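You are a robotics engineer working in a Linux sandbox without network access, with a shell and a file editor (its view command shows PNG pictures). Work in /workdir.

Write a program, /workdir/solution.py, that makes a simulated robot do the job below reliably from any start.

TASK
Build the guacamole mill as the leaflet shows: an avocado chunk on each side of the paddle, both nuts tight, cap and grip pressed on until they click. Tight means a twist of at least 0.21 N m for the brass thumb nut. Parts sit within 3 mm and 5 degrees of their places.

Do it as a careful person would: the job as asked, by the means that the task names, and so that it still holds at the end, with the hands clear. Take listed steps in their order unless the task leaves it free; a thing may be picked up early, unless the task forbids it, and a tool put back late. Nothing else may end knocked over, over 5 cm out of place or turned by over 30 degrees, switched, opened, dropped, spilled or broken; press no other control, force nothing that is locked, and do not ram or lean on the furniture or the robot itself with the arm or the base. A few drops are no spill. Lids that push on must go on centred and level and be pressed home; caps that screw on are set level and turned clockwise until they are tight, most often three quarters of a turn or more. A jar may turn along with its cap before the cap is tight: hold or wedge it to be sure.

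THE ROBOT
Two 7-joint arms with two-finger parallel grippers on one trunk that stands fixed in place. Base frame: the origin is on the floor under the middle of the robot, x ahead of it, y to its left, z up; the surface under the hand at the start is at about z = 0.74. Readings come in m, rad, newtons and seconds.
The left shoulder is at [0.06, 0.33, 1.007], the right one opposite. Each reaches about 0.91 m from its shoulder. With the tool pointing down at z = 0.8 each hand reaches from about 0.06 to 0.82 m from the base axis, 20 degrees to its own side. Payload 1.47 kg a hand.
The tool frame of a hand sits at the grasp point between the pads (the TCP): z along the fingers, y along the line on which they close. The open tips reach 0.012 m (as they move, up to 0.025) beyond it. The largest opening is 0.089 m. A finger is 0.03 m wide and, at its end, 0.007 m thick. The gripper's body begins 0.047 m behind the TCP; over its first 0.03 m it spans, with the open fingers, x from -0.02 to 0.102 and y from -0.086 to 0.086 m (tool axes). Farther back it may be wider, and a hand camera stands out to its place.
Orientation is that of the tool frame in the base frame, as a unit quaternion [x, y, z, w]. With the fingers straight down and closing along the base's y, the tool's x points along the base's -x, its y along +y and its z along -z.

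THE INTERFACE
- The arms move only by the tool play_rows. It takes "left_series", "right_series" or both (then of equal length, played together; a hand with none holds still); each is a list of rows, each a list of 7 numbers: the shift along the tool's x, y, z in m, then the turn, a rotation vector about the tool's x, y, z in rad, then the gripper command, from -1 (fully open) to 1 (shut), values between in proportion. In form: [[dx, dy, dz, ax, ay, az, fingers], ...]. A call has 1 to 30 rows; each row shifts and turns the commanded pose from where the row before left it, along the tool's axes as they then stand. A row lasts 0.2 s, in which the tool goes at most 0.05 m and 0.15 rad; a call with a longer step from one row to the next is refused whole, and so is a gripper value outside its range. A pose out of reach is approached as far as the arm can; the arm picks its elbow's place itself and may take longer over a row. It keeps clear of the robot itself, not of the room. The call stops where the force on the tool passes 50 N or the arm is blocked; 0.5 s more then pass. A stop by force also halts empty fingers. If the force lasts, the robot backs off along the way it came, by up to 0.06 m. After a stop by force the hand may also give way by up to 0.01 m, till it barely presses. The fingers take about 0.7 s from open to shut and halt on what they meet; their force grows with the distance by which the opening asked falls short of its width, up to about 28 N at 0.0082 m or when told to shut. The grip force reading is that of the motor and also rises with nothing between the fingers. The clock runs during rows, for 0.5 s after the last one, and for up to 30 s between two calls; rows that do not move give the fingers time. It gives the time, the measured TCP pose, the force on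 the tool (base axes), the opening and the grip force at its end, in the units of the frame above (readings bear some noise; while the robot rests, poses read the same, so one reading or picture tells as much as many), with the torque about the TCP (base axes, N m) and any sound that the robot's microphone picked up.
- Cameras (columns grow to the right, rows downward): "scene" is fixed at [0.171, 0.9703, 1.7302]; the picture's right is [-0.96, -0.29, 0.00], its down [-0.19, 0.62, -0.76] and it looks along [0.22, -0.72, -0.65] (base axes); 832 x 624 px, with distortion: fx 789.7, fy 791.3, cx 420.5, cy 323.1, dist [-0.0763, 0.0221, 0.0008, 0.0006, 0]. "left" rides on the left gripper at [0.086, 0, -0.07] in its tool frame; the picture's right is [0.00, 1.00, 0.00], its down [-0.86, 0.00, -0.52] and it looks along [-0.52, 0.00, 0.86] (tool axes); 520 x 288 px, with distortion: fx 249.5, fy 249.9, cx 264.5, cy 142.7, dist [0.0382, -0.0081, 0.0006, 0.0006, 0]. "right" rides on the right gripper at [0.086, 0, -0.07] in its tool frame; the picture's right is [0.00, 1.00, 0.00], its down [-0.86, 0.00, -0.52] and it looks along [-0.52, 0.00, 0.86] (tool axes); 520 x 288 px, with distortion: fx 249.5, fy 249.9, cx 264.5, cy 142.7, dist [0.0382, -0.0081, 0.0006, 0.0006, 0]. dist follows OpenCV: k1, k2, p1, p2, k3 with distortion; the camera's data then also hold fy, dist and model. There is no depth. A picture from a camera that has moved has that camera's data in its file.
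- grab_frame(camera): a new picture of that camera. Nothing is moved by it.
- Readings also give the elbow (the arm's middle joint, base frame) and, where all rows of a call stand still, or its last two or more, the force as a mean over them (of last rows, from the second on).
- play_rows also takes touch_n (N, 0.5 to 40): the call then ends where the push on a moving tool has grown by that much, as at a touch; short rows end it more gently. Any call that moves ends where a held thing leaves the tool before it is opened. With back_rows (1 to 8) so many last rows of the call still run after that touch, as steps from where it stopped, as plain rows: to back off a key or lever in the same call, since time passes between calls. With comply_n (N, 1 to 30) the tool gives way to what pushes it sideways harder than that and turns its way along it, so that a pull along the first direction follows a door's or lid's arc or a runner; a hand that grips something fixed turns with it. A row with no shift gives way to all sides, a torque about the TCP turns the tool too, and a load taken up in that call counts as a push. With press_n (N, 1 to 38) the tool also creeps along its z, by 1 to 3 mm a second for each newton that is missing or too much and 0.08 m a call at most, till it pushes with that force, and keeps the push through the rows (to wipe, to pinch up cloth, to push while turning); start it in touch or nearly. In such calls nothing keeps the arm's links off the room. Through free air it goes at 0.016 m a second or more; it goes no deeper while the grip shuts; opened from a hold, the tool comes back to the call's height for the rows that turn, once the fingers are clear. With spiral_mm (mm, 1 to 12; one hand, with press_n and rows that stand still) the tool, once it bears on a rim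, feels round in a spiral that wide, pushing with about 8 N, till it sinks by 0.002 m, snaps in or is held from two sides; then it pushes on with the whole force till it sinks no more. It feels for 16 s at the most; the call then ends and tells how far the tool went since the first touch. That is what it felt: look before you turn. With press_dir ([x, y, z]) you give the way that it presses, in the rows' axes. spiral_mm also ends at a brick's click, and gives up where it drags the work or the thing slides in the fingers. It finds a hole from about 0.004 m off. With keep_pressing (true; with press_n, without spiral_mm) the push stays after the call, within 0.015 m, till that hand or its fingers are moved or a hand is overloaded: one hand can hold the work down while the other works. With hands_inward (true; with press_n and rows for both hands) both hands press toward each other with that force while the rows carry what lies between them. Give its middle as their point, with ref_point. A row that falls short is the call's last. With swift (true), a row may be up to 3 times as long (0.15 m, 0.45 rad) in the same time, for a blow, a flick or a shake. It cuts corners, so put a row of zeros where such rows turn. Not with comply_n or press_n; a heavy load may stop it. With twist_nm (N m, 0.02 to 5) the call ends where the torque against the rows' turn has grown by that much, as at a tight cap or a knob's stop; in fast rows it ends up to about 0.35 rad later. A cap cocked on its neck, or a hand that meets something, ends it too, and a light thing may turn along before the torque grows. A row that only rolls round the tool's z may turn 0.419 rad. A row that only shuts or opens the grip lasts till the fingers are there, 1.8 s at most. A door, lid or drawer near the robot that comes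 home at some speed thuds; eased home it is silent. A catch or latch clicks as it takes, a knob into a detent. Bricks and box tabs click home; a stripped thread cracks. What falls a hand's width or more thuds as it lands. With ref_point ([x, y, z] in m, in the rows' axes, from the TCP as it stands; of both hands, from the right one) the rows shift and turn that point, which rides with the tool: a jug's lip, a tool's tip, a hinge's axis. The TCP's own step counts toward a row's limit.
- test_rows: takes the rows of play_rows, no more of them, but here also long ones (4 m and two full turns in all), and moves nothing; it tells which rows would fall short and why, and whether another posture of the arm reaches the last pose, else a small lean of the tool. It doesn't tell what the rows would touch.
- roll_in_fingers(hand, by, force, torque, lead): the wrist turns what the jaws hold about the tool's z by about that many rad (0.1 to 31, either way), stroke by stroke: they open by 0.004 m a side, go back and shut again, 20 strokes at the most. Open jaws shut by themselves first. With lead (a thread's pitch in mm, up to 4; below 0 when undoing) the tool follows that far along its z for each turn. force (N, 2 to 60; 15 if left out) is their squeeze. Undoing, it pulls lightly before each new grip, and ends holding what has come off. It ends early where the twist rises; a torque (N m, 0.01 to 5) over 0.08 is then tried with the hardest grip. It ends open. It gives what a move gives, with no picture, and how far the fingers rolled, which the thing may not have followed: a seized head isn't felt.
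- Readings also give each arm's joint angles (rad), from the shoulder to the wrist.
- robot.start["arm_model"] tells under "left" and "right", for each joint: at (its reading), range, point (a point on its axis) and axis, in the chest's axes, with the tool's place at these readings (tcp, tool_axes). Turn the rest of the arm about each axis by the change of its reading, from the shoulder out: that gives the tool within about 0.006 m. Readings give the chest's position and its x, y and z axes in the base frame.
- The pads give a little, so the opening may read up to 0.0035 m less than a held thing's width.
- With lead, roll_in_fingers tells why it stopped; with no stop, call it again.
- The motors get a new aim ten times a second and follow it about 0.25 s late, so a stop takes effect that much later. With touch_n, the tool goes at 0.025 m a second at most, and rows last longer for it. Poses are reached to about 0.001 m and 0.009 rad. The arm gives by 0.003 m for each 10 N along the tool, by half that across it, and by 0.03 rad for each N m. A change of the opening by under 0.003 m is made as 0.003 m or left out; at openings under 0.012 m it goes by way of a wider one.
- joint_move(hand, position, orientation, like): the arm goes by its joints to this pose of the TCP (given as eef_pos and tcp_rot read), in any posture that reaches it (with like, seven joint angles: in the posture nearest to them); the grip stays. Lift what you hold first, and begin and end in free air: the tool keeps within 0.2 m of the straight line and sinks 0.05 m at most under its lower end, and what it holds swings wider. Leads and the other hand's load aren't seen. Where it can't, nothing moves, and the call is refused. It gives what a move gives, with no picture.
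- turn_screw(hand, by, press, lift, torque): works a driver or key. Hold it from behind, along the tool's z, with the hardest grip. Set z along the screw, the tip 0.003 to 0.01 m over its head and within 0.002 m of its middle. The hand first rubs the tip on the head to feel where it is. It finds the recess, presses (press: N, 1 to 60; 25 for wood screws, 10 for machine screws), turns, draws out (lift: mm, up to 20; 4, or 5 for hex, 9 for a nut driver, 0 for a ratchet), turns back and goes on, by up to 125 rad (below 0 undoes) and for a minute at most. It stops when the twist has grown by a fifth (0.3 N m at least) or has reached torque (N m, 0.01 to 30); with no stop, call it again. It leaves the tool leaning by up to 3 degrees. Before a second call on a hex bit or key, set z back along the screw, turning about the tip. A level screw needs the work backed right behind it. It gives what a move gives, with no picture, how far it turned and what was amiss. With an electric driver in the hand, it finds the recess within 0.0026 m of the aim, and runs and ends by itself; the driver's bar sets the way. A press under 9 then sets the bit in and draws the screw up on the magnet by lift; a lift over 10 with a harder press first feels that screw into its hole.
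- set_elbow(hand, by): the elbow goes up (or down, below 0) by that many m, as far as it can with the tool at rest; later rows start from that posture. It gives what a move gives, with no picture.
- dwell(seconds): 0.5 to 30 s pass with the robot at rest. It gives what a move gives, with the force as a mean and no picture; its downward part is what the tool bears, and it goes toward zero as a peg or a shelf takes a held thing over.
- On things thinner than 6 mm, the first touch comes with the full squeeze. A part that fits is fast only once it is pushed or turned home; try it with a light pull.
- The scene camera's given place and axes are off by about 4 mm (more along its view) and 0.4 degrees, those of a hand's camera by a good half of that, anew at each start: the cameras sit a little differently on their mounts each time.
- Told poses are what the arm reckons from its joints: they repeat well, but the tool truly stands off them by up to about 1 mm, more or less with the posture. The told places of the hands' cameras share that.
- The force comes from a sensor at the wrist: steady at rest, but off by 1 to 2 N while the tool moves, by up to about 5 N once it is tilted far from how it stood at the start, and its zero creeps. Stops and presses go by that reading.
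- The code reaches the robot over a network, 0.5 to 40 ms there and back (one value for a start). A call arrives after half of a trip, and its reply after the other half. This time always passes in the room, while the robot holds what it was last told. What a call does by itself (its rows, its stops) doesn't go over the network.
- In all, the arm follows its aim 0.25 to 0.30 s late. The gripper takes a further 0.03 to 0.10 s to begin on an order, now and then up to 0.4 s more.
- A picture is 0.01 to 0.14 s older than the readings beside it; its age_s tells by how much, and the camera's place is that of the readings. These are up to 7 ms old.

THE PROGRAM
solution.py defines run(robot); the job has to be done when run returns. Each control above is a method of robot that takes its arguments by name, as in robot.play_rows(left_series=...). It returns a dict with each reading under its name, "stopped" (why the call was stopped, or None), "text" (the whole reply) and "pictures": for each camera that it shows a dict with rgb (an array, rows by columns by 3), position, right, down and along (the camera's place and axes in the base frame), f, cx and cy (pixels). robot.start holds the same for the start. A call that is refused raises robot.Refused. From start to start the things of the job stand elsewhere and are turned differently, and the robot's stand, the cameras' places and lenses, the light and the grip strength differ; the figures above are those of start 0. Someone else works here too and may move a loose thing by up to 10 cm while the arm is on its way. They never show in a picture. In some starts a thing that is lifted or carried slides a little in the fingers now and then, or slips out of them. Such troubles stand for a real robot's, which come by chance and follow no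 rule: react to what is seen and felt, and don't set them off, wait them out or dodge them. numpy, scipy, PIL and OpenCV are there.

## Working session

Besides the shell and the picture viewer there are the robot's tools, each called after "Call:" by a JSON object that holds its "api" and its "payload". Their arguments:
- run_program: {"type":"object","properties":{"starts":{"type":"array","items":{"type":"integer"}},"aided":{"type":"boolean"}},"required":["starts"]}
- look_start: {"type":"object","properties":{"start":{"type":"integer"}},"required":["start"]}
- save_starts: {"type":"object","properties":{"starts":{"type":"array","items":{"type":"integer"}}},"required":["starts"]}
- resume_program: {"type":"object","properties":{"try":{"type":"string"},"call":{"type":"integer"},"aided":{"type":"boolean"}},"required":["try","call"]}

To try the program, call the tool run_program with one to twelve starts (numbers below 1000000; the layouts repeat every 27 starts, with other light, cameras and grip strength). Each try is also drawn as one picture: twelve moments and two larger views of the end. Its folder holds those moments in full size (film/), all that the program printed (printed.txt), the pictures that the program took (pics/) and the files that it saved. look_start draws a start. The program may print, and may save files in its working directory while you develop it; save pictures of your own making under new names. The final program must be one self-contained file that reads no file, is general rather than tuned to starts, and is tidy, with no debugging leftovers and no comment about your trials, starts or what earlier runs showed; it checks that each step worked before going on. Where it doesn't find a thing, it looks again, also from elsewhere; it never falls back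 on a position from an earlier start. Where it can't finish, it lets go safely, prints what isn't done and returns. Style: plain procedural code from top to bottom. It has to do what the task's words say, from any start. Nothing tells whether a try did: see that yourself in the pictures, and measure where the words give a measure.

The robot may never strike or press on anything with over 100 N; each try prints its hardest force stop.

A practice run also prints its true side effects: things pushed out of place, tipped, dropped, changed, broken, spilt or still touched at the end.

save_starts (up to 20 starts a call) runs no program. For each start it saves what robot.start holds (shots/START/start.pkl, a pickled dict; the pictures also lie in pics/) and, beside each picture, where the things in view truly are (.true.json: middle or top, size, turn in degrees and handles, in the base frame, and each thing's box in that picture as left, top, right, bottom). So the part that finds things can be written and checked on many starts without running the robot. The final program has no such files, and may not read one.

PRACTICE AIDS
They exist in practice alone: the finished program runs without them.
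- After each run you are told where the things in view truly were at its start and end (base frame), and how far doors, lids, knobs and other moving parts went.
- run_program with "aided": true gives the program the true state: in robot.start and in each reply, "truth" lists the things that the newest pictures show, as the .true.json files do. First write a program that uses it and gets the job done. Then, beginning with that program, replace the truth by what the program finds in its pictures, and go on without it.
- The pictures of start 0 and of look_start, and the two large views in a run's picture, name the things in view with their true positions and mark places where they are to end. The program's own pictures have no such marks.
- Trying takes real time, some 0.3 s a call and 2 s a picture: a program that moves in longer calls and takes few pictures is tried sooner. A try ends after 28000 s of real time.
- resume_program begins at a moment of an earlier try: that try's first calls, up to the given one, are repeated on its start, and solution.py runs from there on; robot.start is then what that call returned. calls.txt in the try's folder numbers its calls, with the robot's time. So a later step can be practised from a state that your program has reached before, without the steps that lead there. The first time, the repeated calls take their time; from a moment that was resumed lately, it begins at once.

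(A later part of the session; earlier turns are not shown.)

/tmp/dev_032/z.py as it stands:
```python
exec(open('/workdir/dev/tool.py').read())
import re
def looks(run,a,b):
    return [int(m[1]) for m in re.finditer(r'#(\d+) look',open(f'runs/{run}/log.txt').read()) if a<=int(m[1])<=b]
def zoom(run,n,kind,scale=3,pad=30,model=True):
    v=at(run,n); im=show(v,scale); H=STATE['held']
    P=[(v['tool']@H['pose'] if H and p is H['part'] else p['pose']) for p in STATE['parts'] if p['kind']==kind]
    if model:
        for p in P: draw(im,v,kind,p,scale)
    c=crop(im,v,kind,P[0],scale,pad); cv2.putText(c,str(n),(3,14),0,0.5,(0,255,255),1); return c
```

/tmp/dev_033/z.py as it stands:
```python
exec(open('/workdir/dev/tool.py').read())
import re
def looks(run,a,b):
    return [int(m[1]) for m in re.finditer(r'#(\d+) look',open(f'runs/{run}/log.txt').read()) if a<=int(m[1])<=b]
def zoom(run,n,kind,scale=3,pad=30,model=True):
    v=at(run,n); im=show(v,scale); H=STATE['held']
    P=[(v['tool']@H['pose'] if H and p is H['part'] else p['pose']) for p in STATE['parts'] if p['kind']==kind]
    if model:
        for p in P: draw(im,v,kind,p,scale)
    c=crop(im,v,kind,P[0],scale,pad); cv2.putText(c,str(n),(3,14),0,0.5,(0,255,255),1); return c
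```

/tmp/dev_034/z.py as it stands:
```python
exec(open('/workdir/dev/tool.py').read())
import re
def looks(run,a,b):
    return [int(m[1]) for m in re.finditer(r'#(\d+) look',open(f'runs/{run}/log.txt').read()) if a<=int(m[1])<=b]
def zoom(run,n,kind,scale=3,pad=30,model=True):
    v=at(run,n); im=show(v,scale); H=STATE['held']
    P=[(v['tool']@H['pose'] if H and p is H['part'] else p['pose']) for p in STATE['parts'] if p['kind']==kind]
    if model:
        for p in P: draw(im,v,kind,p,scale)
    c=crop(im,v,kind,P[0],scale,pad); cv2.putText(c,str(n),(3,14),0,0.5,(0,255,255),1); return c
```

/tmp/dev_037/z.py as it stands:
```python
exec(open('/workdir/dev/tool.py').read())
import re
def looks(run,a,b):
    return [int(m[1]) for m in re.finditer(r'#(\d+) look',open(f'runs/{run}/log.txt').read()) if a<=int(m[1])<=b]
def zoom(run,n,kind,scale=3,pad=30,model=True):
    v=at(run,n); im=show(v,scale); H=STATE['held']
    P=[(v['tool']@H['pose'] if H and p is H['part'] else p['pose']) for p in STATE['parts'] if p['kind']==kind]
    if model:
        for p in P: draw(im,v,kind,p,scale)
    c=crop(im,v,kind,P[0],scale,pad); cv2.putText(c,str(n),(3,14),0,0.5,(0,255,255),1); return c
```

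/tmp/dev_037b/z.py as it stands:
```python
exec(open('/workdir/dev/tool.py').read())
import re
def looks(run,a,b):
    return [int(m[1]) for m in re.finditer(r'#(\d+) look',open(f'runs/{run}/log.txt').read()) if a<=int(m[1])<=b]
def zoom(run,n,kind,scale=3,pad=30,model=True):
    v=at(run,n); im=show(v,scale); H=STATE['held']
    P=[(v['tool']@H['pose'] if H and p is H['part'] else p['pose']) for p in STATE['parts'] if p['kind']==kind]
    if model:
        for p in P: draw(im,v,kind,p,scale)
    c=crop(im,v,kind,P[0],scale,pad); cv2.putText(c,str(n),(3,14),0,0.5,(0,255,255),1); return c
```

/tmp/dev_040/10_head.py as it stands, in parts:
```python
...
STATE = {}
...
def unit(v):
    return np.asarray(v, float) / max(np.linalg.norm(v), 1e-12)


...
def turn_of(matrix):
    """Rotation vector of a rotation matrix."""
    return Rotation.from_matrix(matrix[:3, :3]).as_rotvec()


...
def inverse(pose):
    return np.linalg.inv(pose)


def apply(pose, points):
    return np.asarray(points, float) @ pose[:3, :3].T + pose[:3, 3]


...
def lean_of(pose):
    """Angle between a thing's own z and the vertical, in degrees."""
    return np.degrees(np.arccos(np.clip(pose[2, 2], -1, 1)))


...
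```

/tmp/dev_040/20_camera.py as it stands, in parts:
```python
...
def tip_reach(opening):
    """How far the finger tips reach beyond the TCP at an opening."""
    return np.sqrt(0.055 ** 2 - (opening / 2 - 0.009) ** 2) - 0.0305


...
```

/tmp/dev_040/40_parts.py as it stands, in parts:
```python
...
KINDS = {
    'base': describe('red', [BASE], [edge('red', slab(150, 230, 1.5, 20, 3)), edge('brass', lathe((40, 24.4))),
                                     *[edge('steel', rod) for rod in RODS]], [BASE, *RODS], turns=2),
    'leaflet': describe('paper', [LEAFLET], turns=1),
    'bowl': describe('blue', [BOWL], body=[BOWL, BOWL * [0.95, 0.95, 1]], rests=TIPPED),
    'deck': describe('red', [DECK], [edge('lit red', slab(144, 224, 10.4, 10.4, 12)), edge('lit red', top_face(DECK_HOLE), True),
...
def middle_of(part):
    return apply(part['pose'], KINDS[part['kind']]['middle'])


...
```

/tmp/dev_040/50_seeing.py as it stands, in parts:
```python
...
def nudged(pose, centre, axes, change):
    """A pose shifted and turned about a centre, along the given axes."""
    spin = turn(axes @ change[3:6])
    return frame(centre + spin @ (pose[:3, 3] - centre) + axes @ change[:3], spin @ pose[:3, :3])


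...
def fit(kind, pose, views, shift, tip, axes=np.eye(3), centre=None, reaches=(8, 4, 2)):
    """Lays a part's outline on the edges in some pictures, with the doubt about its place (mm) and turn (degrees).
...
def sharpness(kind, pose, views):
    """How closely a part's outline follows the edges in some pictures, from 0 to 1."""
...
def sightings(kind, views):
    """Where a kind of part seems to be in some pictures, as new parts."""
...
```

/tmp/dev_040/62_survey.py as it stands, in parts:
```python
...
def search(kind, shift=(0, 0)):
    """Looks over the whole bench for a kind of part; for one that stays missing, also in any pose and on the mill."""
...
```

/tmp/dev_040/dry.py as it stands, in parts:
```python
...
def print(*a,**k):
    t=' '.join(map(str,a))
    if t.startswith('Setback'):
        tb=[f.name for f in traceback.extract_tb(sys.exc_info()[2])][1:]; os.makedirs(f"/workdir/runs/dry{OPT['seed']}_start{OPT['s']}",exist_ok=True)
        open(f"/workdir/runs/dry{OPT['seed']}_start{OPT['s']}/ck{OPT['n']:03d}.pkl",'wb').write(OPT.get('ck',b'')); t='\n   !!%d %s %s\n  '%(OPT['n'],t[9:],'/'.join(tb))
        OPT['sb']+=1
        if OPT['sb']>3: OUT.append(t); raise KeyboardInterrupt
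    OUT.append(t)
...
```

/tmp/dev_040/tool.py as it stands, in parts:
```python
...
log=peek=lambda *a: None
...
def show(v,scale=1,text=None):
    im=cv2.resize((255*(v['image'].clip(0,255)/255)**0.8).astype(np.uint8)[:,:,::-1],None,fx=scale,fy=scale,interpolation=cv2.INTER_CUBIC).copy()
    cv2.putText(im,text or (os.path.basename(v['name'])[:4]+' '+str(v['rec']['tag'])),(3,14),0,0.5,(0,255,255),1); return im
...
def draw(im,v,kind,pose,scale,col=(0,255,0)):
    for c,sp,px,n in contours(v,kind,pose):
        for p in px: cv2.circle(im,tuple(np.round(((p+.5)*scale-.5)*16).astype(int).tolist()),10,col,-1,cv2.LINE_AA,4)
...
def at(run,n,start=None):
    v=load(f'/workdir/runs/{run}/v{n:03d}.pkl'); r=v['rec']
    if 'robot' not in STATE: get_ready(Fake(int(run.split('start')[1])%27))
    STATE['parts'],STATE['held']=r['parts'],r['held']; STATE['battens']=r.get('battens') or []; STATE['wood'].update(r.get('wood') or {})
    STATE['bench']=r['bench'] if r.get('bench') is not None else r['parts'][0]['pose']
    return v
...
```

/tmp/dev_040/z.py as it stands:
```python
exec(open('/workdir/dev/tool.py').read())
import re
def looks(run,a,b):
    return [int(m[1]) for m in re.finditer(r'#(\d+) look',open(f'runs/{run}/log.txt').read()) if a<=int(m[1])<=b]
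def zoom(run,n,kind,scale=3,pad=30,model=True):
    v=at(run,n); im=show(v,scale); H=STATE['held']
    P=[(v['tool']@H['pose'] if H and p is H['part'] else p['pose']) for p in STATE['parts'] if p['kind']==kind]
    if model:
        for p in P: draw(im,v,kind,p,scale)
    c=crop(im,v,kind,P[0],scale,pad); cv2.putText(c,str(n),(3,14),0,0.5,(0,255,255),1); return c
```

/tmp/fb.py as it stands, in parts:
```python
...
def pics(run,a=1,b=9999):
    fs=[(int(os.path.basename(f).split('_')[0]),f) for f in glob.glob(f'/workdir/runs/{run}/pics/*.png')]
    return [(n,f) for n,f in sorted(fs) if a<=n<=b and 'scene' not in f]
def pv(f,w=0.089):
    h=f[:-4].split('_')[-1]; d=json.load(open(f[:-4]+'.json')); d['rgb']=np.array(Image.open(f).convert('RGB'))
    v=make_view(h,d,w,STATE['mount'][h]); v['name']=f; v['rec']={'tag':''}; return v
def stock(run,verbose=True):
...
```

View /workdir/m.png

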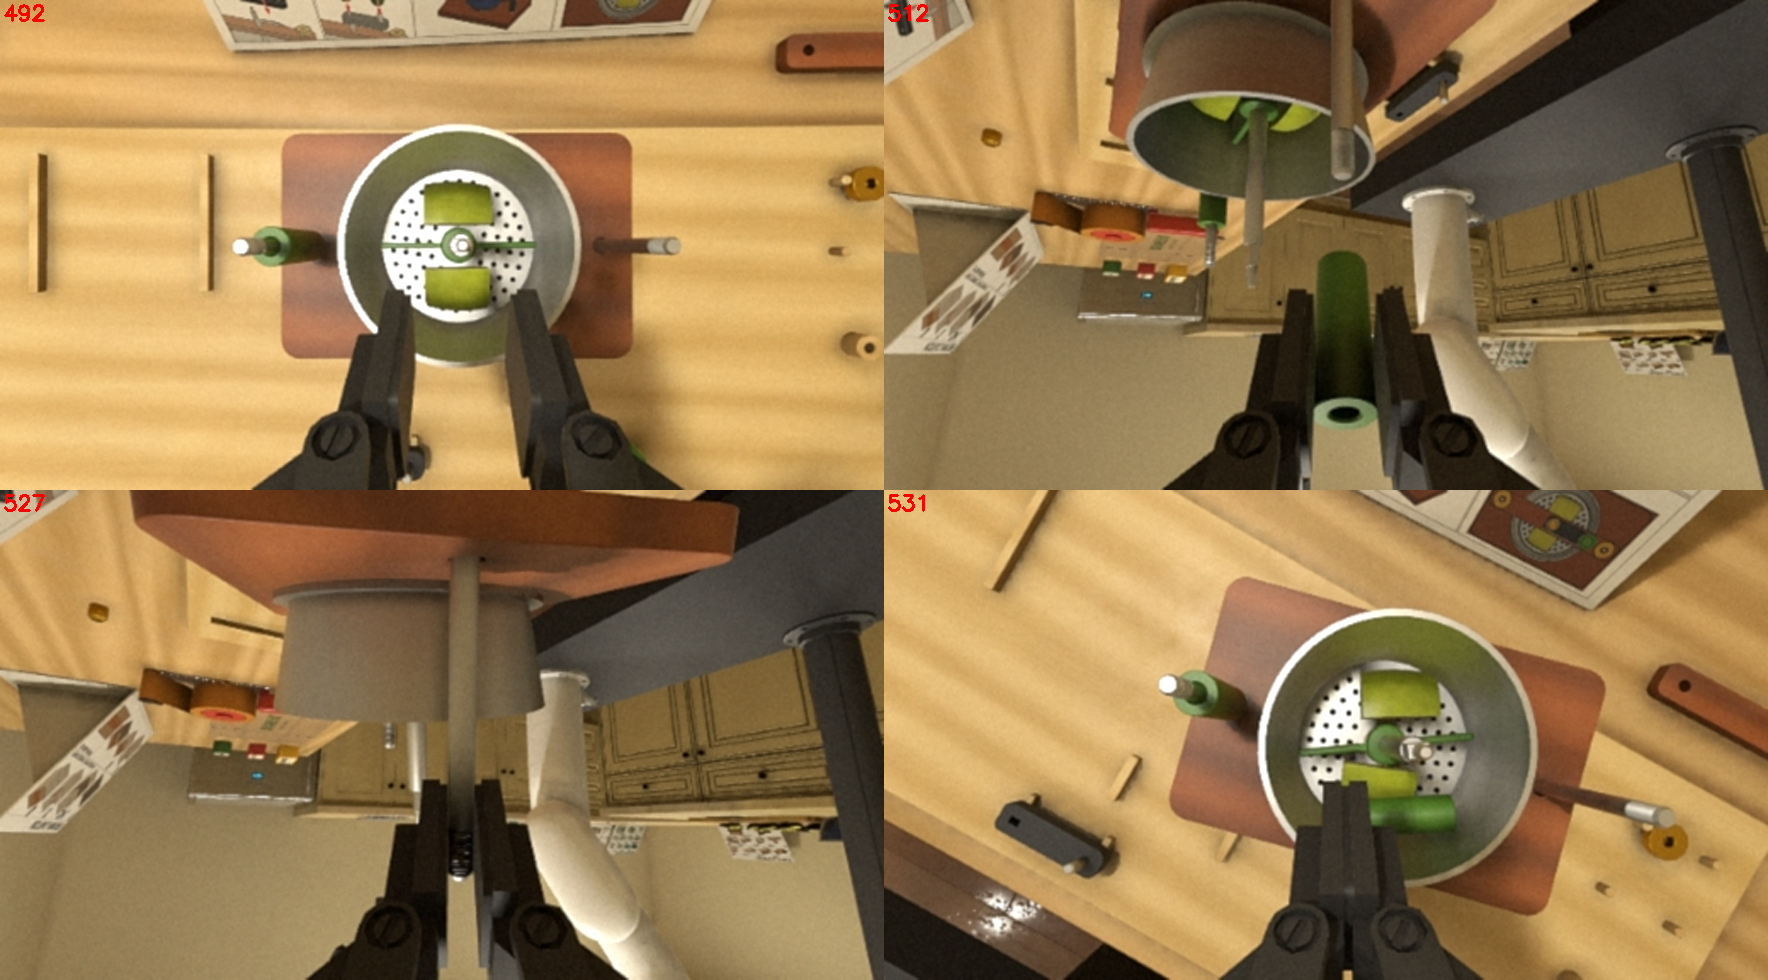

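```bash
cd /workdir && export OMP_NUM_THREADS=1 && sed -n 1,200p dev/64_grips.py && cat > /tmp/q1.py <<'E'
exec(open('/tmp/fb.py').read())
run='040_start434'
stock(run,False)
P=dict(pics(run))
v0,v1,v2=pv(P[501],0.04),pv(P[506],0.017),pv(P[512],0.017)
kind='short spacer'
found=sightings(kind,[v0]); p=max(found,key=lambda p:p['score']); print(p['score'],middle_of(p),lean_of(p['pose']))
pose,sh=fit(kind,p['pose'],[v1],(1,1,1),(1,1,1),reaches=(5,3,2)); print('rest',sh,sharpness(kind,pose,[v1]))
rel=inverse(v1['tool'])@pose; print('in tool',apply(rel,KINDS[kind]['middle']),rel[:3,2])
before=v2['tool']@rel; print('lean before',lean_of(before), before[:3,3], apply(before,Z*KINDS[kind]['height']))
tool=v2['tool']; pads=apply(tool,Z*(tip_reach(0.018)-0.007))
axes = np.c_[unit(np.cross(tool[:3, 1], Z)), tool[:3, 1], unit(np.cross(np.cross(tool[:3, 1], Z), tool[:3, 1]))]
ims=[draw(show(v1,2),v1,kind,pose,2)]
res=[]
for sw in (0,-10,10,-20,20,-30,30,-45,45):
    g=nudged(before,pads,axes,[0,0,0,0,np.radians(sw),0])
    q,sh=fit(kind,g,[v2],(1,0.3,4),(0.4,5,0.6),axes,pads,(16,10,6,3,2) if not sw else (10,6,3,2))
    s=sharpness(kind,q,[v2]); res.append((s,sw,q))
    print(sw,round(sh,2),round(s,2),(apply(q,KINDS[kind]['middle'])-apply(before,KINDS[kind]['middle']))@axes,np.degrees(turn_of(q@inverse(before))@axes).round(1),'lean',round(lean_of(q),1))
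im=show(v1,2); draw(im,v1,kind,pose,2); ims=[im]
im=show(v2,2); draw(im,v2,kind,before,2); ims.append(im)
im=show(v2,2); draw(im,v2,kind,max(res,key=lambda r:r[0])[2],2); ims.append(im)
ims+= [show(v1,2),show(v2,2)]
cv2.imwrite('m.png',np.hstack([i[150:576,380:680] for i in ims]))
E
time python3 /tmp/q1.py
```

```text
# ---------------------------------------------------------------- choosing a grip

def pinch(point, width, bite, pitch=0, aside=0, spin=0, roll=0, cost=0.0):
    """A way to hold a part: the pads close on a point of it, so far within their tips and aside (mm, degrees)."""
    axes = turn(Z * np.radians(spin)) @ turn(X * np.radians(roll)) @ pointing_down(0, np.radians(pitch))
    place = np.multiply(point, MM) - axes @ [aside * MM, 0, tip_reach(width * MM) - bite * MM]
    return {'pose': frame(place, axes), 'width': width * MM, 'cost': cost}


def from_above(point, width, depth, pitches=(0, -15, 15), spins=(0,), roll=0):
    """Pinches from above, in which the pads reach so deep under a point at the top of the part."""
    return [pinch(np.subtract(point, Z * (depth - 15 * abs(np.sin(np.radians(pitch))))), width, 0, pitch, 0, spin, roll,
                  cost=abs(pitch) / 10) for pitch in pitches for spin in spins]


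def across(height, width, depth, pitches, cost=0):
    """Pinches for a turned part that lies on its side, in which a corner of the pads reaches so deep past its axis."""
    return [pinch((np.sign(pitch) * depth, 0, height), width, 0, pitch, 15 * np.sign(pitch * (90 - abs(pitch))),
                  cost=cost + abs(abs(pitch) - 45) / 25 + 7 / depth) for pitch in pitches]


def by_the_tips(height, width):
    """Shallow pinches for a turned part that lies on its side where the fingers have little room."""
    return [pinch((0, 0, height), width, bite, pitch, aside, cost=2 + 5 / bite + (aside / 10) ** 2)
            for bite in (2.5, 5) for pitch in (-90, 90, 70, 110) for aside in (-17, -13, -8, 0, 8, 13, 17)]


def by_the_shaft(heights, pitches, reach=1.0):
    """Pinches for the paddle as it lies on hub and tip, with its blades level or one of them down."""
    grips = [grip for height in heights for grip in across(height, 10, reach * (8.4 - height / 20), pitches, cost=6)]
    return [{**grip, 'pose': frame(axes=turn(Z * spin)) @ grip['pose'], 'cost': grip['cost'] + 3 * abs(spin)}
            for grip in grips for spin in (0, -0.16, 0.16)]


def by_the_ends(pitches, spins):
    """Pinches for a chunk that has rolled over."""
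    return [pinch((-2, 0, 12), 42, 2, pitch, aside, spin, cost=4 + abs(aside) / 10)
            for pitch in pitches for aside in (-9, 0, 9) for spin in spins]


def tube_grips(length, width):
    return (from_above((0, 0, length), width, 20) + across(length - 16, width, 7.5, (-45, 45, -60, 60, -30, 30, -75, 75))
            + across(8, width, 6, (-70, 70), cost=3))


GRIPS = {
    'long spacer': tube_grips(75, 20),
    'short spacer': tube_grips(60, 20),
    'bowl': [grip for side in (-1, 1) for grip in from_above((0, side * 58, 56), 6, 15, roll=-15 * side)],
    'deck': from_above((63.5, 0, 12), 17, 16, spins=(-90, 90))
    + [{**grip, 'cost': 4} for grip in from_above((63.5, 0, 12), 17, 10, (0,), (-90, 90))],
    'hopper': [grip for side in (-1, 1) for grip in from_above((0, side * 59, 66), 5, 17, roll=-12 * side)],
    'sieve': from_above((0, 0, 19), 22, 13),
    'paddle': from_above((0, 0, 106), 10, 30, (0,), range(0, 180, 15)) + from_above((0, 0, 106), 10, 25, (-15, 15), (0, 90))
    + by_the_shaft((60, 80), (45, -45, 55, -55, 37, -37)) + by_the_shaft((60,), (45, -45), reach=0.65),
    'chunk': [pinch((x, 0, 19), 42, 4.5, pitch * side, 0, 90 + 90 * side)
              for x, pitch in ((-7, 13), (-7, 11), (-3, 8), (-5, 7), (-3, 6), (0, 4)) for side in (1, -1)],
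    'bridge': from_above((0, 0, 14), 30, 11, spins=(90,)),
    'nut': from_above((0, 0, 14), 29, 11, (0,)),
    'crank': from_above((0, -24, 12), 24, 9.5, spins=(-90, 90)),
    'cap': from_above((0, 0, 18), 18, 14),
    'grip': from_above((0, 0, 35), 26, 20) + across(22, 26, 9.5, (-45, 45, -60, 60, -30, 30)),
}
# The grips by which a part with some lean is turned a quarter toward upright.
TURNING_UP = {
    ('paddle', 90): across(60, 10, 5.4, (45, -45)),
    ('chunk', 180): by_the_ends((100,), (0,)) + by_the_ends((280,), (180,)),
    ('nut', 90): across(9.5, 29, 3, (45, -45)),
    ('nut', 180): [pinch((0, 0, 12), 29, 0, pitch, 15 * np.sign(pitch), cost=4) for pitch in (120, -120, 130, -130)],
    ('cap', 90): across(15, 18, 6.5, (-45, 45)),
}
# Further grips that serve only to set a part down where it is easier to take.
ROUGH_GRIPS = {
    'long spacer': [grip for height in (37, 60) for depth in (7.5, 3) for grip in across(height, 20, depth, (-90, 90))],
    'short spacer': [grip for depth in (7.5, 3) for grip in across(30, 20, depth, (-90, 90))],
    'bridge': [grip for y in (-55, 55) for grip in from_above((0, y, 14), 30, 11, (0,), (-90, 90))]
    + [pinch((0, y, z), 30, 0, pitch, 0, 90, cost=4) for y, z, pitch in ((-90, 6, 50), (-97, 3, 36), (-100, 2, 30))],
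    'paddle': by_the_shaft((50, 66, 84), (-90, 90)) + by_the_shaft((50, 66, 84, 102), (-90, 90), reach=0.45),
    'chunk': from_above((-5, 0, 29), 42, 20, (0, -15, 15, -30, 30), (0, 180)) + by_the_ends(range(40, 330, 20), (0, 180)),
    'nut': [pinch((0, 0, 9.5), 29, bite, pitch, aside, cost=4 / bite + abs(aside) / 10 + abs(pitch) / 60)
            for bite in (2.5, 5) for pitch in (0, 20, -20, 40, -40, 60, -60, 90, -90) for aside in (-9, 0, 9)]
    + TURNING_UP['nut', 180] + [pinch((0, 0, 11.5), 29, 0, 180, cost=4)],
    'cap': across(15, 18, 6.5, (-45, 45, -38, 38)) + across(13, 18, 6.5, (-30, 30)) + across(8, 18, 6.5, (-90, 90))
    + by_the_tips(7, 18) + [pinch((0, 0, 9), 18, 2.5, 0, aside, roll=90, cost=5) for aside in (-12, 0, 12)],
    'grip': across(22, 26, 9.5, (-90, 90)) + by_the_tips(23, 26),
}


def symmetries(kind, flips=False):
    """The turns that leave a kind of part looking the same."""
    traits = KINDS[kind]
    turns = [frame(axes=turn(Z * 2 * np.pi * k / traits['turns'])) for k in range(traits['turns'])]
    over = frame(Z * traits['height'], turn(X * np.pi))
    return turns + [over @ one for one in turns if flips and traits['flips']]


def release_opening(width):
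    """How far the fingers open to let go of a part; a wide part leaves little room."""
    return width + (0.008 if width < 0.04 else 0.004)


def best_seat(hand, kind, grip, seats, points, limit=np.inf):
    """For a part held in a grip: the cost, the part's pose and the tool's pose at the handiest of some seats."""
    best, pads = (limit, None, None), hand_boxes(grip['width'])[:4]
    for seat in sorted(seats, key=lambda seat: seat['cost']):
        if seat['cost'] < best[0] and ('place' in seat or hand in hands_for(seat['pose'][:3, 3])):
            poses = [seat['pose'] @ one @ grip['pose'] for one in symmetries(kind)]
            costs = judge(hand, poses, [release_opening(grip['width']), grip['width']], points, seat['rise']) + seat['cost']
            costs[[cost < best[0] and gap_to(points, pose, pads) < 0.5 * MM for pose, cost in zip(poses, costs)]] = np.inf
            if costs.min() < best[0]:
                best = (costs.min(), seat, poses[costs.argmin()])
    return best


def plan_pick(part, grips, seats, *without):
    """The handiest way to take a part to one of some seats, if some other parts were not there, or None."""
    kind, plans = part['kind'], []
    points, others = obstacles(*without), obstacles(part, *without)
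    stands = [part['pose'] @ one for one in symmetries(kind, flips=True)]
    for rank, hand in enumerate(hands_for(middle_of(part))):
        rank += STATE['failed'][kind, hand] ** 2 / 2
        for grip in sorted(grips, key=lambda grip: grip['cost']):
            least = min([plan['cost'] for plan in plans], default=np.inf) - grip['cost'] - rank
            at_seat = None
            options = [stand for stand in stands if (stand @ grip['pose'])[2, 2] < -0.45]
            for spare in (0.022, 0.012, 0.006) if options and least > 0 else ():
                costs = judge(hand, [stand @ grip['pose'] for stand in options],
                              [grip['width'] + spare, grip['width']], points, HOVER)
                costs += [2 * ((stand @ grip['pose'])[2, 0] < -0.4) for stand in options]
                if costs.min() < least:
                    at_seat = best_seat(hand, kind, grip, seats, others, least)[0] if at_seat is None else at_seat
                    cost = costs.min() + at_seat
                    if cost < least:
                        least = cost
                        plans.append({'cost': cost + grip['cost'] + rank, 'kind': kind, 'hand': hand, 'grip': grip,
                                      'seats': seats, 'stand': options[costs.argmin()], 'opening': grip['width'] + spare})
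    return min(plans, key=lambda plan: plan['cost'], default=None)
0.9373630169854046 [ 0.5845 -0.4761  0.7497] 89.95770923485865
rest 0.8777844049667168 0.7508931596093371
in tool [-0.0005  0.0003  0.0298] [-0.7003 -0.0025 -0.7139]
lean before 0.27154377665091267 [ 0.5143 -0.0922  0.9691] [ 0.5146 -0.0923  1.0291]
0 0.26 0.18 [0.0004 0.0004 0.0006] [ 0.2 -1.6  0.2] lean 1.9
-10 0.55 0.3 [0.0033 0.0001 0.0003] [  0.5 -30.4   0.5] lean 30.7
10 0.22 0.14 [-0.0016  0.0001 -0.0004] [ 0.  10.3  0. ] lean 10.1
-20 0.44 0.12 [ 0.0036 -0.0004  0.0079] [ -0.3 -28.4  -0.6] lean 28.6
20 0.21 0.12 [-0.0032 -0.0001 -0.0002] [ 0.  19.  -0.1] lean 18.8
-30 0.74 0.42 [ 0.0042 -0.0006  0.003 ] [ -0.  -39.9  -0.3] lean 40.2
30 0.21 0.13 [-0.0049 -0.      0.0008] [ 0.  27.2 -0. ] lean 26.9
-45 0.75 0.41 [ 0.004  -0.0006  0.003 ] [ -0.1 -40.1  -0.3] lean 40.3
45 0.03 0.01 [-0.0085 -0.     -0.0069] [-0.  44.2  0. ] lean 43.9
real	0m11.100s
user	0m11.023s
sys	0m0.280s
```

View /workdir/m.png

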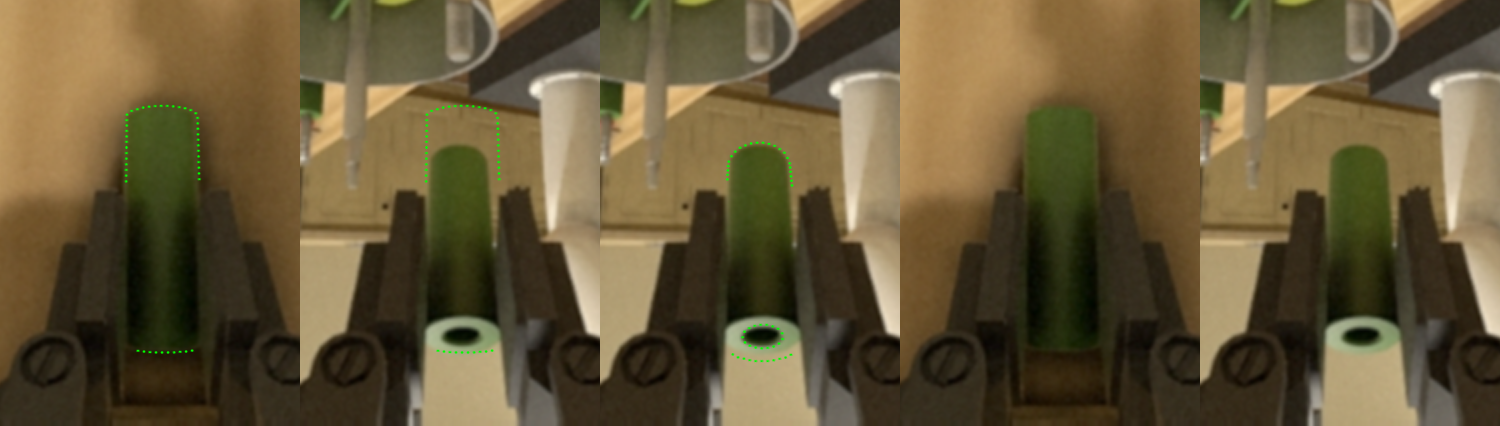

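```bash
cd /workdir && cat dev/tool.py && grep -h "in hand" runs/033_start324/log.txt | head -6; grep -n -B3 "in hand" runs/033_start324/log.txt | sed -n 1,14p; ls runs | grep -c . ; ls -d runs/03[0-3]_* | wc -l
```

```text
import sys,pickle,glob,json,os
for f in sorted(glob.glob('/workdir/dev/[1-7][0-9]_*.py')): exec(compile(open(f).read(),f,'exec'))
np.set_printoptions(precision=4,suppress=True,linewidth=170)
log=peek=lambda *a: None
STATE['wood']={}
def start_mount(s,h):
    st=pickle.load(open(f'/workdir/shots/{s}/start.pkl','rb'))
    return calibrate([make_view(h,st['pictures'][h],0.089,CAMERA_MOUNT)])
def oldview(run,name,s,h,w=0.089):
    return make_view(pickle.load(open(f'/workdir/runs/{run}/{name}.pkl','rb')),w,start_mount(s,h))
def rectify(v,o,a,b,ra,rb,res,grid=0.005):
    A,B=np.meshgrid(np.arange(ra[0],ra[1],res),np.arange(rb[1],rb[0],-res))
    uv=project(v,np.array(o)+A[...,None]*np.array(a)+B[...,None]*np.array(b)).astype(np.float32)
    im=cv2.remap(v['image'],uv[...,0],uv[...,1],cv2.INTER_CUBIC)
    im=(255*(im.clip(0,255)/255)**0.8).astype(np.uint8)[:,:,::-1].copy(); ov=im.copy()
    for k in range(-60,61):
        col=(0,0,255) if k==0 else (255,0,0) if k%2==0 else (255,255,0)
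        c=int(round((k*grid-ra[0])/res)); cv2.line(ov,(c,0),(c,im.shape[0]),col,1)
        c=int(round((rb[1]-k*grid)/res)); cv2.line(ov,(0,c),(im.shape[1],c),col,1)
    return cv2.addWeighted(im,0.65,ov,0.35,0)
def side(v,o,ra,rb,res,grid=0.005):
    d=unit((np.array(o)-v['eye'][:3,3])*[1,1,0]); return rectify(v,o,np.cross(d,Z),Z,ra,rb,res,grid)
def tile(ims,out='/workdir/m.png',W=1900):
    rows=[[]];x=0
    for i in ims:
        if x+i.shape[1]>W and rows[-1]: rows.append([]);x=0
        rows[-1].append(i);x+=i.shape[1]+4
    H=sum(max(i.shape[0] for i in r)+4 for r in rows);Wd=max(sum(i.shape[1]+4 for i in r) for r in rows);O=np.zeros((H,Wd,3),np.uint8);y=0
    for r in rows:
        x=0
        for i in r: O[y:y+i.shape[0],x:x+i.shape[1]]=i;x+=i.shape[1]+4
        y+=max(i.shape[0] for i in r)+4
    cv2.imwrite(out,O)
class Fake:
    class Refused(Exception): pass
    def __init__(s,n): s.start=pickle.load(open(f'/workdir/shots/{n}/start.pkl','rb'))
def load(path):
    d=pickle.load(open(path,'rb')); v=make_view(d['hand'],d['pic'],d['width'] if d['width'] is not None else 0.089,d['mount']); v['rec']=d; v['name']=path; v['hand']=d['hand']; return v
def views(run): return [load(f) for f in sorted(glob.glob(f'/workdir/runs/{run}/v*.pkl'))]
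def show(v,scale=1,text=None):
    im=cv2.resize((255*(v['image'].clip(0,255)/255)**0.8).astype(np.uint8)[:,:,::-1],None,fx=scale,fy=scale,interpolation=cv2.INTER_CUBIC).copy()
    cv2.putText(im,text or (os.path.basename(v['name'])[:4]+' '+str(v['rec']['tag'])),(3,14),0,0.5,(0,255,255),1); return im
def tri(*pairs):
    A=np.zeros((3,3));B=np.zeros(3)
    for v,px in pairs:
        d=unit(rays(v,px));M=np.eye(3)-np.outer(d,d);A+=M;B+=M@v['eye'][:3,3]
    return np.linalg.solve(A,B)
NAMES={'mill base':'base','little blue bowl':'bowl','hopper deck':'deck','steel hopper':'hopper','sieve disc':'sieve','mashing paddle':'paddle','peeled avocado chunk':'chunk','bearing bridge':'bridge','black crank':'crank','brass thumb nut':'nut','brass shaft cap':'cap','green crank grip':'grip','long spacer':'long spacer','short spacer':'short spacer','mill leaflet':'leaflet'}
def true_pose(t):
    k=NAMES[t['name']]; b=KINDS[k]['body']; c=(b.min(0)+b.max(0))/2
    R=turn(Z*np.radians(t['yaw']+90))
    return k,frame(np.array(t['centre'])-R@c,R)
def draw(im,v,kind,pose,scale,col=(0,255,0)):
    for c,sp,px,n in contours(v,kind,pose):
        for p in px: cv2.circle(im,tuple(np.round(((p+.5)*scale-.5)*16).astype(int).tolist()),10,col,-1,cv2.LINE_AA,4)
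def crop(im,v,kind,pose,scale,pad=14):
    p=project(v,apply(pose,KINDS[kind]['body'])); lo=np.maximum((p.min(0)-pad)*scale,0).astype(int); hi=np.maximum((p.max(0)+pad)*scale,1).astype(int); return im[lo[1]:hi[1],lo[0]:hi[0]].copy()
def surveys():
    out={}
    for s in (0,1,2,5,7,11,12,14):
        out[s]=[]
        for n,h in (('s0','left'),('s1','right'),('s2','right')):
            v=oldview(f'008_start{s}',n,s,h); v['truth']=pickle.load(open(f'/workdir/runs/008_start{s}/{n}.pkl','rb'))['truth']; v['name']=f'{s}{n}'; v['rec']={'tag':''}; out[s].append(v)
    return out
sys.path.insert(0,'/workdir')
def alltruth(s,V=()):
    T={}
    for f in glob.glob(f'/workdir/shots/{s%27}/pics/*.true.json'):
        for t in json.load(open(f))['things']: T[t['name'],tuple(np.round(t['centre'],2))]=t
    for v in V:
        for t in v.get('truth') or []: T[t['name'],tuple(np.round(t['centre'],2))]=t
    return [t for t in T.values() if t['name'] in NAMES]
def compare(parts,T):
    o=''; used=set()
    for p in parts:
        b=KINDS[p['kind']]['body']; c=apply(p['pose'],(b.min(0)+b.max(0))/2)
        C=[t for t in T if NAMES[t['name']]==p['kind']]
        if not C: o+=' ?%s(%.2f,%s,L%d)'%(p['kind'],p['score'],np.round(c,3),lean_of(p['pose'])); continue
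        t=min(C,key=lambda t:np.linalg.norm(c-t['centre'])); e=(c-t['centre'])*1000; used.add(id(t))
        dl=min(lean_of(p['pose']),180-lean_of(p['pose']))-min(t['tilt'],180-t['tilt'])
        if np.abs(e).max()>3.5 or abs(dl)>6 or p['score']<0.5: o+=' %s(%.2f e%s L%d/%d)'%(p['kind'],p['score'],np.round(e).astype(int),lean_of(p['pose']),t['tilt'])
    for k in KINDS:
        n=sum(p['kind']==k for p in parts)
        if n<KINDS[k]['count'] and k!='leaflet': o+=' MISSING '+k
    return o
def setup(run,s):
    STATE.pop('bench',None); get_ready(Fake(s%27)); V=views(run)
    for v in V: v['truth']=v['rec']['truth']
    p=[p for p in sort_out(sightings('base',V[:2])+sightings('deck',V[:2]),[]) if p['kind']=='base'][0]
    p.update(pose=p['pose'] @ frame(axes=turn(Z * np.pi * (p['pose'][0, 0] < 0))), placed=True)
    STATE['parts'],STATE['bench']=[p],p['pose']
    for v in V: v.pop('clear',None)
    return V
def overlay(V,parts,scale=1.2):
    ims=[]
    for v in V:
        im=show(v,scale)
        for p in parts: draw(im,v,p['kind'],p['pose'],scale)
        ims.append(im)
    return ims
def why(hand,poses,openings,points,rise):
    poses=np.array(poses); angles,good=postures(hand,poses); above,ga=postures(hand,[shifted(p,Z*rise) for p in poses],angles); ag=arm_gaps(hand,angles,points)
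    for i,p in enumerate(poses):
        B=hand_boxes(openings[0]); gs=[min(gap_to(points,shifted(p,Z*h),b[None]) for h in np.linspace(0,rise,3)) for b in B]
        print('   hd %4.0f tilt %2.0f'%(np.degrees(np.arctan2(p[1,0],p[0,0])),180-lean_of(p)),good[i],ga[i],angles[i].round(2),'dq %.2f arm %.3f head %.4f gap %.4f box %d'%(np.abs(above[i]-angles[i]).max(),ag[i],min(headroom(p[None],hand_boxes(o))[0] for o in openings),min(gs),np.argmin(gs)))
def build_to(last):
    for kind in PLACES:
        if kind==last: return
        for n in range(KINDS[kind]['count']):
            L=loose(kind)
            if L: STATE['parts']=[p for p in STATE['parts'] if p is not L[0]]
            STATE['parts'].append({'kind':kind,'pose':places(kind)[n],'placed':True,'score':1,'place':n})
def at(run,n,start=None):
    v=load(f'/workdir/runs/{run}/v{n:03d}.pkl'); r=v['rec']
    if 'robot' not in STATE: get_ready(Fake(int(run.split('start')[1])%27))
    STATE['parts'],STATE['held']=r['parts'],r['held']; STATE['battens']=r.get('battens') or []; STATE['wood'].update(r.get('wood') or {})
    STATE['bench']=r['bench'] if r.get('bench') is not None else r['parts'][0]['pose']
    return v
def pic(run,n,scale=1.2,model=True):
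    v=at(run,n); im=show(v,scale)
    if model:
        for p in STATE['parts']:
            if STATE['held'] and p is STATE['held']['part']: draw(im,v,p['kind'],v['tool']@STATE['held']['pose'],scale,(0,0,255))
            else: draw(im,v,p['kind'],p['pose'],scale)
    return im
  79.3 in hand 0.65 [ 0.0003 -0.0004 -0.0004] [-0.3 -0.2  0. ] [0.6]
  90.7 in hand 0.79 [ 0.0002  0.0001 -0.0001] [ 0.1 -0.2  0. ] [0.68 0.6  0.39 0.24 0.6 ]
 135.6 in hand 0.78 [-0.0002 -0.     -0.0013] [0.  0.  0.2] [0.58]
 156.6 in hand 0.88 [-0.0002  0.0001 -0.    ] [ 0.2  0.3 -0. ] [0.84 0.76 0.38 0.35 0.74]
 221.6 in hand 0.38 [ 0.0006  0.0007 -0.0006] [ 0.8 -0.5 -0. ] [0.23]
 238.1 in hand 0.55 [ 0.0001 -0.0004 -0.0002] [-0.3 -0.1  0. ] [0.45 0.39 0.28 0.17 0.37]
73-  77.9 #37 play r {'touch_n': 4} [ 0.4022 -0.3969  0.8304] F [0.1, -0.2, 0.0] T [0.04, -0.01, 0.0] w 0.042 0.0  
74-  79.3 #38 play r  [ 0.4018 -0.3969  0.8301] F [0.0, -0.1, 0.2] T [0.03, 0.01, 0.0] w 0.0199 27.8  
75-  79.3 #39 look right
76:  79.3 in hand 0.65 [ 0.0003 -0.0004 -0.0004] [-0.3 -0.2  0. ] [0.6]
--
81-  87.8 #43 join r  [ 0.6124 -0.0592  1.0977] F [0.1, 0.0, -0.2] T [0.0, 0.01, 0.0] w 0.0199 27.9  
82-  90.7 #44 play r {'touch_n': 8} [ 0.6125 -0.0595  1.0476] F [0.1, 0.0, -0.1] T [0.01, 0.0, 0.01] w 0.0199 27.3  
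83-  90.7 #45 look right
84:  90.7 in hand 0.79 [ 0.0002  0.0001 -0.0001] [ 0.1 -0.2  0. ] [0.68 0.6  0.39 0.24 0.6 ]
--
126- 134.4 #70 play r {'touch_n': 4} [ 0.754  -0.4575  0.7696] F [0.0, -0.3, -0.2] T [0.03, -0.02, 0.02] w 0.042 0.0  
127- 135.6 #71 play r  [ 0.7538 -0.4579  0.7694] F [0.0, -0.2, -0.5] T [0.02, -0.03, 0.01] w 0.0184 28.2  
128- 135.6 #72 look right
129: 135.6 in hand 0.78 [-0.0002 -0.     -0.0013] [0.  0.  0.2] [0.58]
176
48
```

```bash
cd /workdir && export OMP_NUM_THREADS=1 && cat > /tmp/q2.py <<'E'
exec(open('/workdir/dev/z.py').read())
runs=sorted(os.path.basename(r) for r in glob.glob('/workdir/runs/03[1-3]_*'))[int(sys.argv[1])::2]
for run in runs:
    if not os.path.exists(f'runs/{run}/log.txt'): continue
    L=open(f'runs/{run}/log.txt').read().split('\n')
    for i,l in enumerate(L):
        m=re.search(r'in hand (\S+) .*\[([^\]]*)\]$',l)
        if not m or len(m[2].split())<5: continue
        sc=[float(x) for x in m[2].split()]
        if max(sc)>0.5: continue
        n=int(re.search(r'#(\d+) look',L[i-1])[1])
        view=at(run,n); held=STATE['held']; kind=held['part']['kind']; tool=view['tool']
        pads = apply(tool, Z * (tip_reach(held['width']) - 0.007))
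        axes = np.c_[unit(np.cross(tool[:3, 1], Z)), tool[:3, 1], unit(np.cross(np.cross(tool[:3, 1], Z), tool[:3, 1]))]
        roll = 4 if kind in ('bowl', 'hopper') else 0.4
        before=tool@held['pose']; res=[]
        for a in (-42,-28,-14,14,28,42):
            q=fit(kind,nudged(before,pads,axes,[0,0,0,0,np.radians(a),0]),[view],(3,0.3,3),(roll,7,0.6),axes,pads,(10,6,3))[0]
            q,sh=fit(kind,q,[view],(2,0.3,2),(roll,4,0.6),axes,pads,(4,3,2))
            res.append((sharpness(kind,q,[view]),sh,q))
        s,sh,q=max(res,key=lambda r:r[0])
        sw=np.degrees(turn_of(q@inverse(before))@axes)[1]
        print(run,n,'%-12s'%kind,'share',m[1],'best %.2f'%max(sc),'swung %.2f sh %.2f ang %.0f'%(s,sh,sw),np.round((apply(q@inverse(before),pads)-pads)@axes*1000,1),'<<<' if s>max(sc)+0.12 else '',flush=True)
E
(timeout 150 python3 /tmp/q2.py 0 > /tmp/q2_0.txt 2>&1 &) ; timeout 150 python3 /tmp/q2.py 1 > /tmp/q2_1.txt 2>&1; sleep 3; cat /tmp/q2_?.txt | wc -l; cat /tmp/q2_?.txt | grep '<<<'; echo; cat /tmp/q2_?.txt | awk '{print $3}' | sort | uniq -c; tail -3 /tmp/q2_0.txt
```

```text
319
031_start271 418 bridge       share 0.19 best 0.12 swung 0.57 sh 0.70 ang -15 [-9.6 -0.  -0.8] <<<
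031_start271 421 bridge       share 0.26 best 0.18 swung 0.56 sh 0.70 ang -13 [-9.3 -0.2 -1. ] <<<
031_start274 348 chunk        share 0.59 best 0.40 swung 0.53 sh 0.63 ang -12 [-2.1 -0.1  1. ] <<<
031_start277 351 chunk        share 0.59 best 0.41 swung 0.54 sh 0.65 ang -12 [-3.1 -0.2 -1.5] <<<
031_start279 169 deck         share 0.39 best 0.11 swung 0.32 sh 0.43 ang -9 [-4.2 -0.6  5.1] <<<
031_start279 299 paddle       share 0.8 best 0.45 swung 0.62 sh 0.80 ang -1 [-1.7  0.1 -1.5] <<<
031_start279 366 chunk        share 0.68 best 0.38 swung 0.54 sh 0.69 ang -11 [-1.9 -0.3 -2.7] <<<
031_start283 337 chunk        share 0.69 best 0.42 swung 0.55 sh 0.66 ang -13 [-2.9 -0.4  1.4] <<<
031_start283 375 chunk        share 0.59 best 0.31 swung 0.45 sh 0.61 ang 31 [ 7.5  0.3 -1.6] <<<
031_start286 706 nut          share 0.72 best 0.50 swung 0.62 sh 0.73 ang 1 [ 2.1  0.  -1.8] <<<
032_start289 357 chunk        share 0.63 best 0.41 swung 0.53 sh 0.64 ang -17 [-3.9 -0.   2.1] <<<
032_start293 357 chunk        share 0.65 best 0.40 swung 0.55 sh 0.68 ang -14 [-3.  -0.   1.7] <<<
032_start295 339 chunk        share 0.88 best 0.49 swung 0.62 sh 0.83 ang -10 [-1.7 -0.2  0.5] <<<
032_start302 356 chunk        share 0.68 best 0.41 swung 0.59 sh 0.71 ang -16 [-3.4  0.   1.6] <<<
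032_start302 395 chunk        share 0.54 best 0.35 swung 0.50 sh 0.66 ang -15 [-3.5 -0.5 -1.8] <<<
032_start302 443 chunk        share 0.62 best 0.39 swung 0.53 sh 0.63 ang -15 [-3.1 -0.5  1.4] <<<
032_start312 370 chunk        share 0.52 best 0.25 swung 0.41 sh 0.52 ang 20 [ 3.   0.  -4.3] <<<
032_start312 836 grip         share 0.41 best 0.05 swung 0.38 sh 0.60 ang -25 [4.4 0.2 5.8] <<<
033_start324 298 paddle       share 0.81 best 0.44 swung 0.58 sh 0.79 ang -1 [-1.  -0.2 -2. ] <<<
033_start324 606 nut          share 0.53 best 0.23 swung 0.41 sh 0.55 ang 7 [ 2.9 -0.2 -1. ] <<<
033_start329 709 cap          share 0.41 best 0.22 swung 0.38 sh 0.52 ang -17 [-3.4 -0.4 -4.1] <<<
033_start335 349 chunk        share 0.69 best 0.43 swung 0.55 sh 0.72 ang -13 [-2.  -0.2  0.3] <<<
033_start338 317 chunk        share 0.72 best 0.41 swung 0.54 sh 0.71 ang -7 [-0.9 -0.1 -2.9] <<<
033_start338 356 chunk        share 0.87 best 0.49 swung 0.62 sh 0.83 ang -16 [-2.9 -0.1  1.2] <<<
033_start338 641 crank        share 0.34 best 0.21 swung 0.41 sh 0.53 ang 8 [-0.  -0.1 -6.5] <<<
033_start346 403 chunk        share 0.68 best 0.45 swung 0.58 sh 0.71 ang -12 [-1.9 -0.1  0.4] <<<
033_start346 442 chunk        share 0.22 best 0.09 swung 0.23 sh 0.39 ang 9 [ 4.8 -0.5 -6.4] <<<
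031_start278 289 chunk        share 0.73 best 0.40 swung 0.54 sh 0.73 ang -13 [-2.5  0.  -5.1] <<<
031_start280 361 chunk        share 0.77 best 0.49 swung 0.64 sh 0.78 ang -15 [-2.9 -0.1  1.2] <<<
031_start280 430 chunk        share 0.66 best 0.39 swung 0.53 sh 0.66 ang -14 [-2.4 -0.4 -0.9] <<<
031_start285 373 chunk        share 0.6 best 0.33 swung 0.46 sh 0.64 ang -4 [-4.9  0.1  4.9] <<<
031_start285 413 chunk        share 0.53 best 0.28 swung 0.42 sh 0.56 ang 35 [ 6.3  0.2 -2.1] <<<
031_start285 463 chunk        share 0.58 best 0.37 swung 0.50 sh 0.61 ang 15 [ 4.1 -0.2 -5.7] <<<
031_start285 531 chunk        share 0.53 best 0.35 swung 0.47 sh 0.53 ang -10 [-2.9 -0.2  1.5] <<<
031_start287 291 chunk        share 0.76 best 0.42 swung 0.55 sh 0.75 ang -14 [-3.7  0.1 -2.7] <<<
031_start287 322 chunk        share 0.69 best 0.40 swung 0.55 sh 0.68 ang 3 [-0.5  0.8  0.6] <<<
031_start287 629 crank        share 0.32 best 0.21 swung 0.39 sh 0.52 ang 9 [ 1.5 -0.  -7.3] <<<
032_start290 216 hopper       share 0.35 best 0.18 swung 0.35 sh 0.48 ang -0 [ -1.1   0.3 -10.2] <<<
032_start294 324 chunk        share 0.81 best 0.45 swung 0.61 sh 0.78 ang -17 [-3.3 -0.1  1.2] <<<
032_start294 363 chunk        share 0.73 best 0.44 swung 0.57 sh 0.78 ang -16 [-3.  -0.3  0.9] <<<
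032_start300 342 chunk        share 0.75 best 0.43 swung 0.58 sh 0.75 ang -18 [-3.  -0.3  0.8] <<<
032_start305 418 chunk        share 0.75 best 0.34 swung 0.52 sh 0.80 ang -11 [-3.  -1.5  1.4] <<<
032_start305 472 chunk        share 0.67 best 0.37 swung 0.54 sh 0.68 ang -22 [-8.1 -1.2  5.2] <<<
032_start305 512 chunk        share 0.67 best 0.37 swung 0.52 sh 0.72 ang -20 [-7.8 -1.2  4.6] <<<
032_start305 523 chunk        share 0.5 best 0.20 swung 0.40 sh 0.68 ang -12 [-1.3 -1.7  4.7] <<<
032_start305 567 chunk        share 0.73 best 0.39 swung 0.54 sh 0.71 ang 13 [-4.4 -0.   4.7] <<<
032_start305 576 chunk        share 0.46 best 0.23 swung 0.44 sh 0.73 ang -24 [-7.2 -0.7  7.3] <<<
032_start305 671 chunk        share 0.61 best 0.33 swung 0.48 sh 0.61 ang 26 [-0.1 -0.1  7.3] <<<
032_start305 729 chunk        share 0.72 best 0.42 swung 0.55 sh 0.75 ang 12 [-4.6 -0.   4. ] <<<
032_start305 739 chunk        share 0.48 best 0.12 swung 0.33 sh 0.50 ang -43 [-9.3 -1.5  5.7] <<<
032_start305 784 chunk        share 0.46 best 0.18 swung 0.42 sh 0.58 ang 10 [-4.  -0.1  9.3] <<<
033_start325 515 nut          share 0.67 best 0.40 swung 0.57 sh 0.70 ang 0 [-3.2 -0.  -1.4] <<<
033_start340 362 chunk        share 0.58 best 0.40 swung 0.52 sh 0.64 ang -15 [-1.7  0.3  0.8] <<<
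033_start350 401 chunk        share 0.76 best 0.45 swung 0.59 sh 0.81 ang 10 [-0.9  0.9 -0. ] <<<
033_start350 501 bridge       share 0.58 best 0.43 swung 0.55 sh 0.60 ang -0 [-1.9  0.  -3.3] <<<
033_start350 726 grip         share 0.38 best 0.18 swung 0.37 sh 0.51 ang 37 [-1.   0.1 -0.6] <<<

     36 bowl
     62 bridge
      4 cap
     99 chunk
     34 crank
      6 deck
      5 grip
     29 hopper
     11 long
     29 nut
      2 paddle
      2 sieve
033_start346 492 chunk        share 0.79 best 0.49 swung 0.60 sh 0.76 ang -15 [-2.3 -0.1  0.7] 
033_start346 588 bridge       share 0.54 best 0.46 swung 0.54 sh 0.62 ang -0 [-2.   0.   0.6] 
033_start346 627 nut          share 0.72 best 0.49 swung 0.57 sh 0.77 ang 1 [ 1.2 -0.  -1.1] 
```

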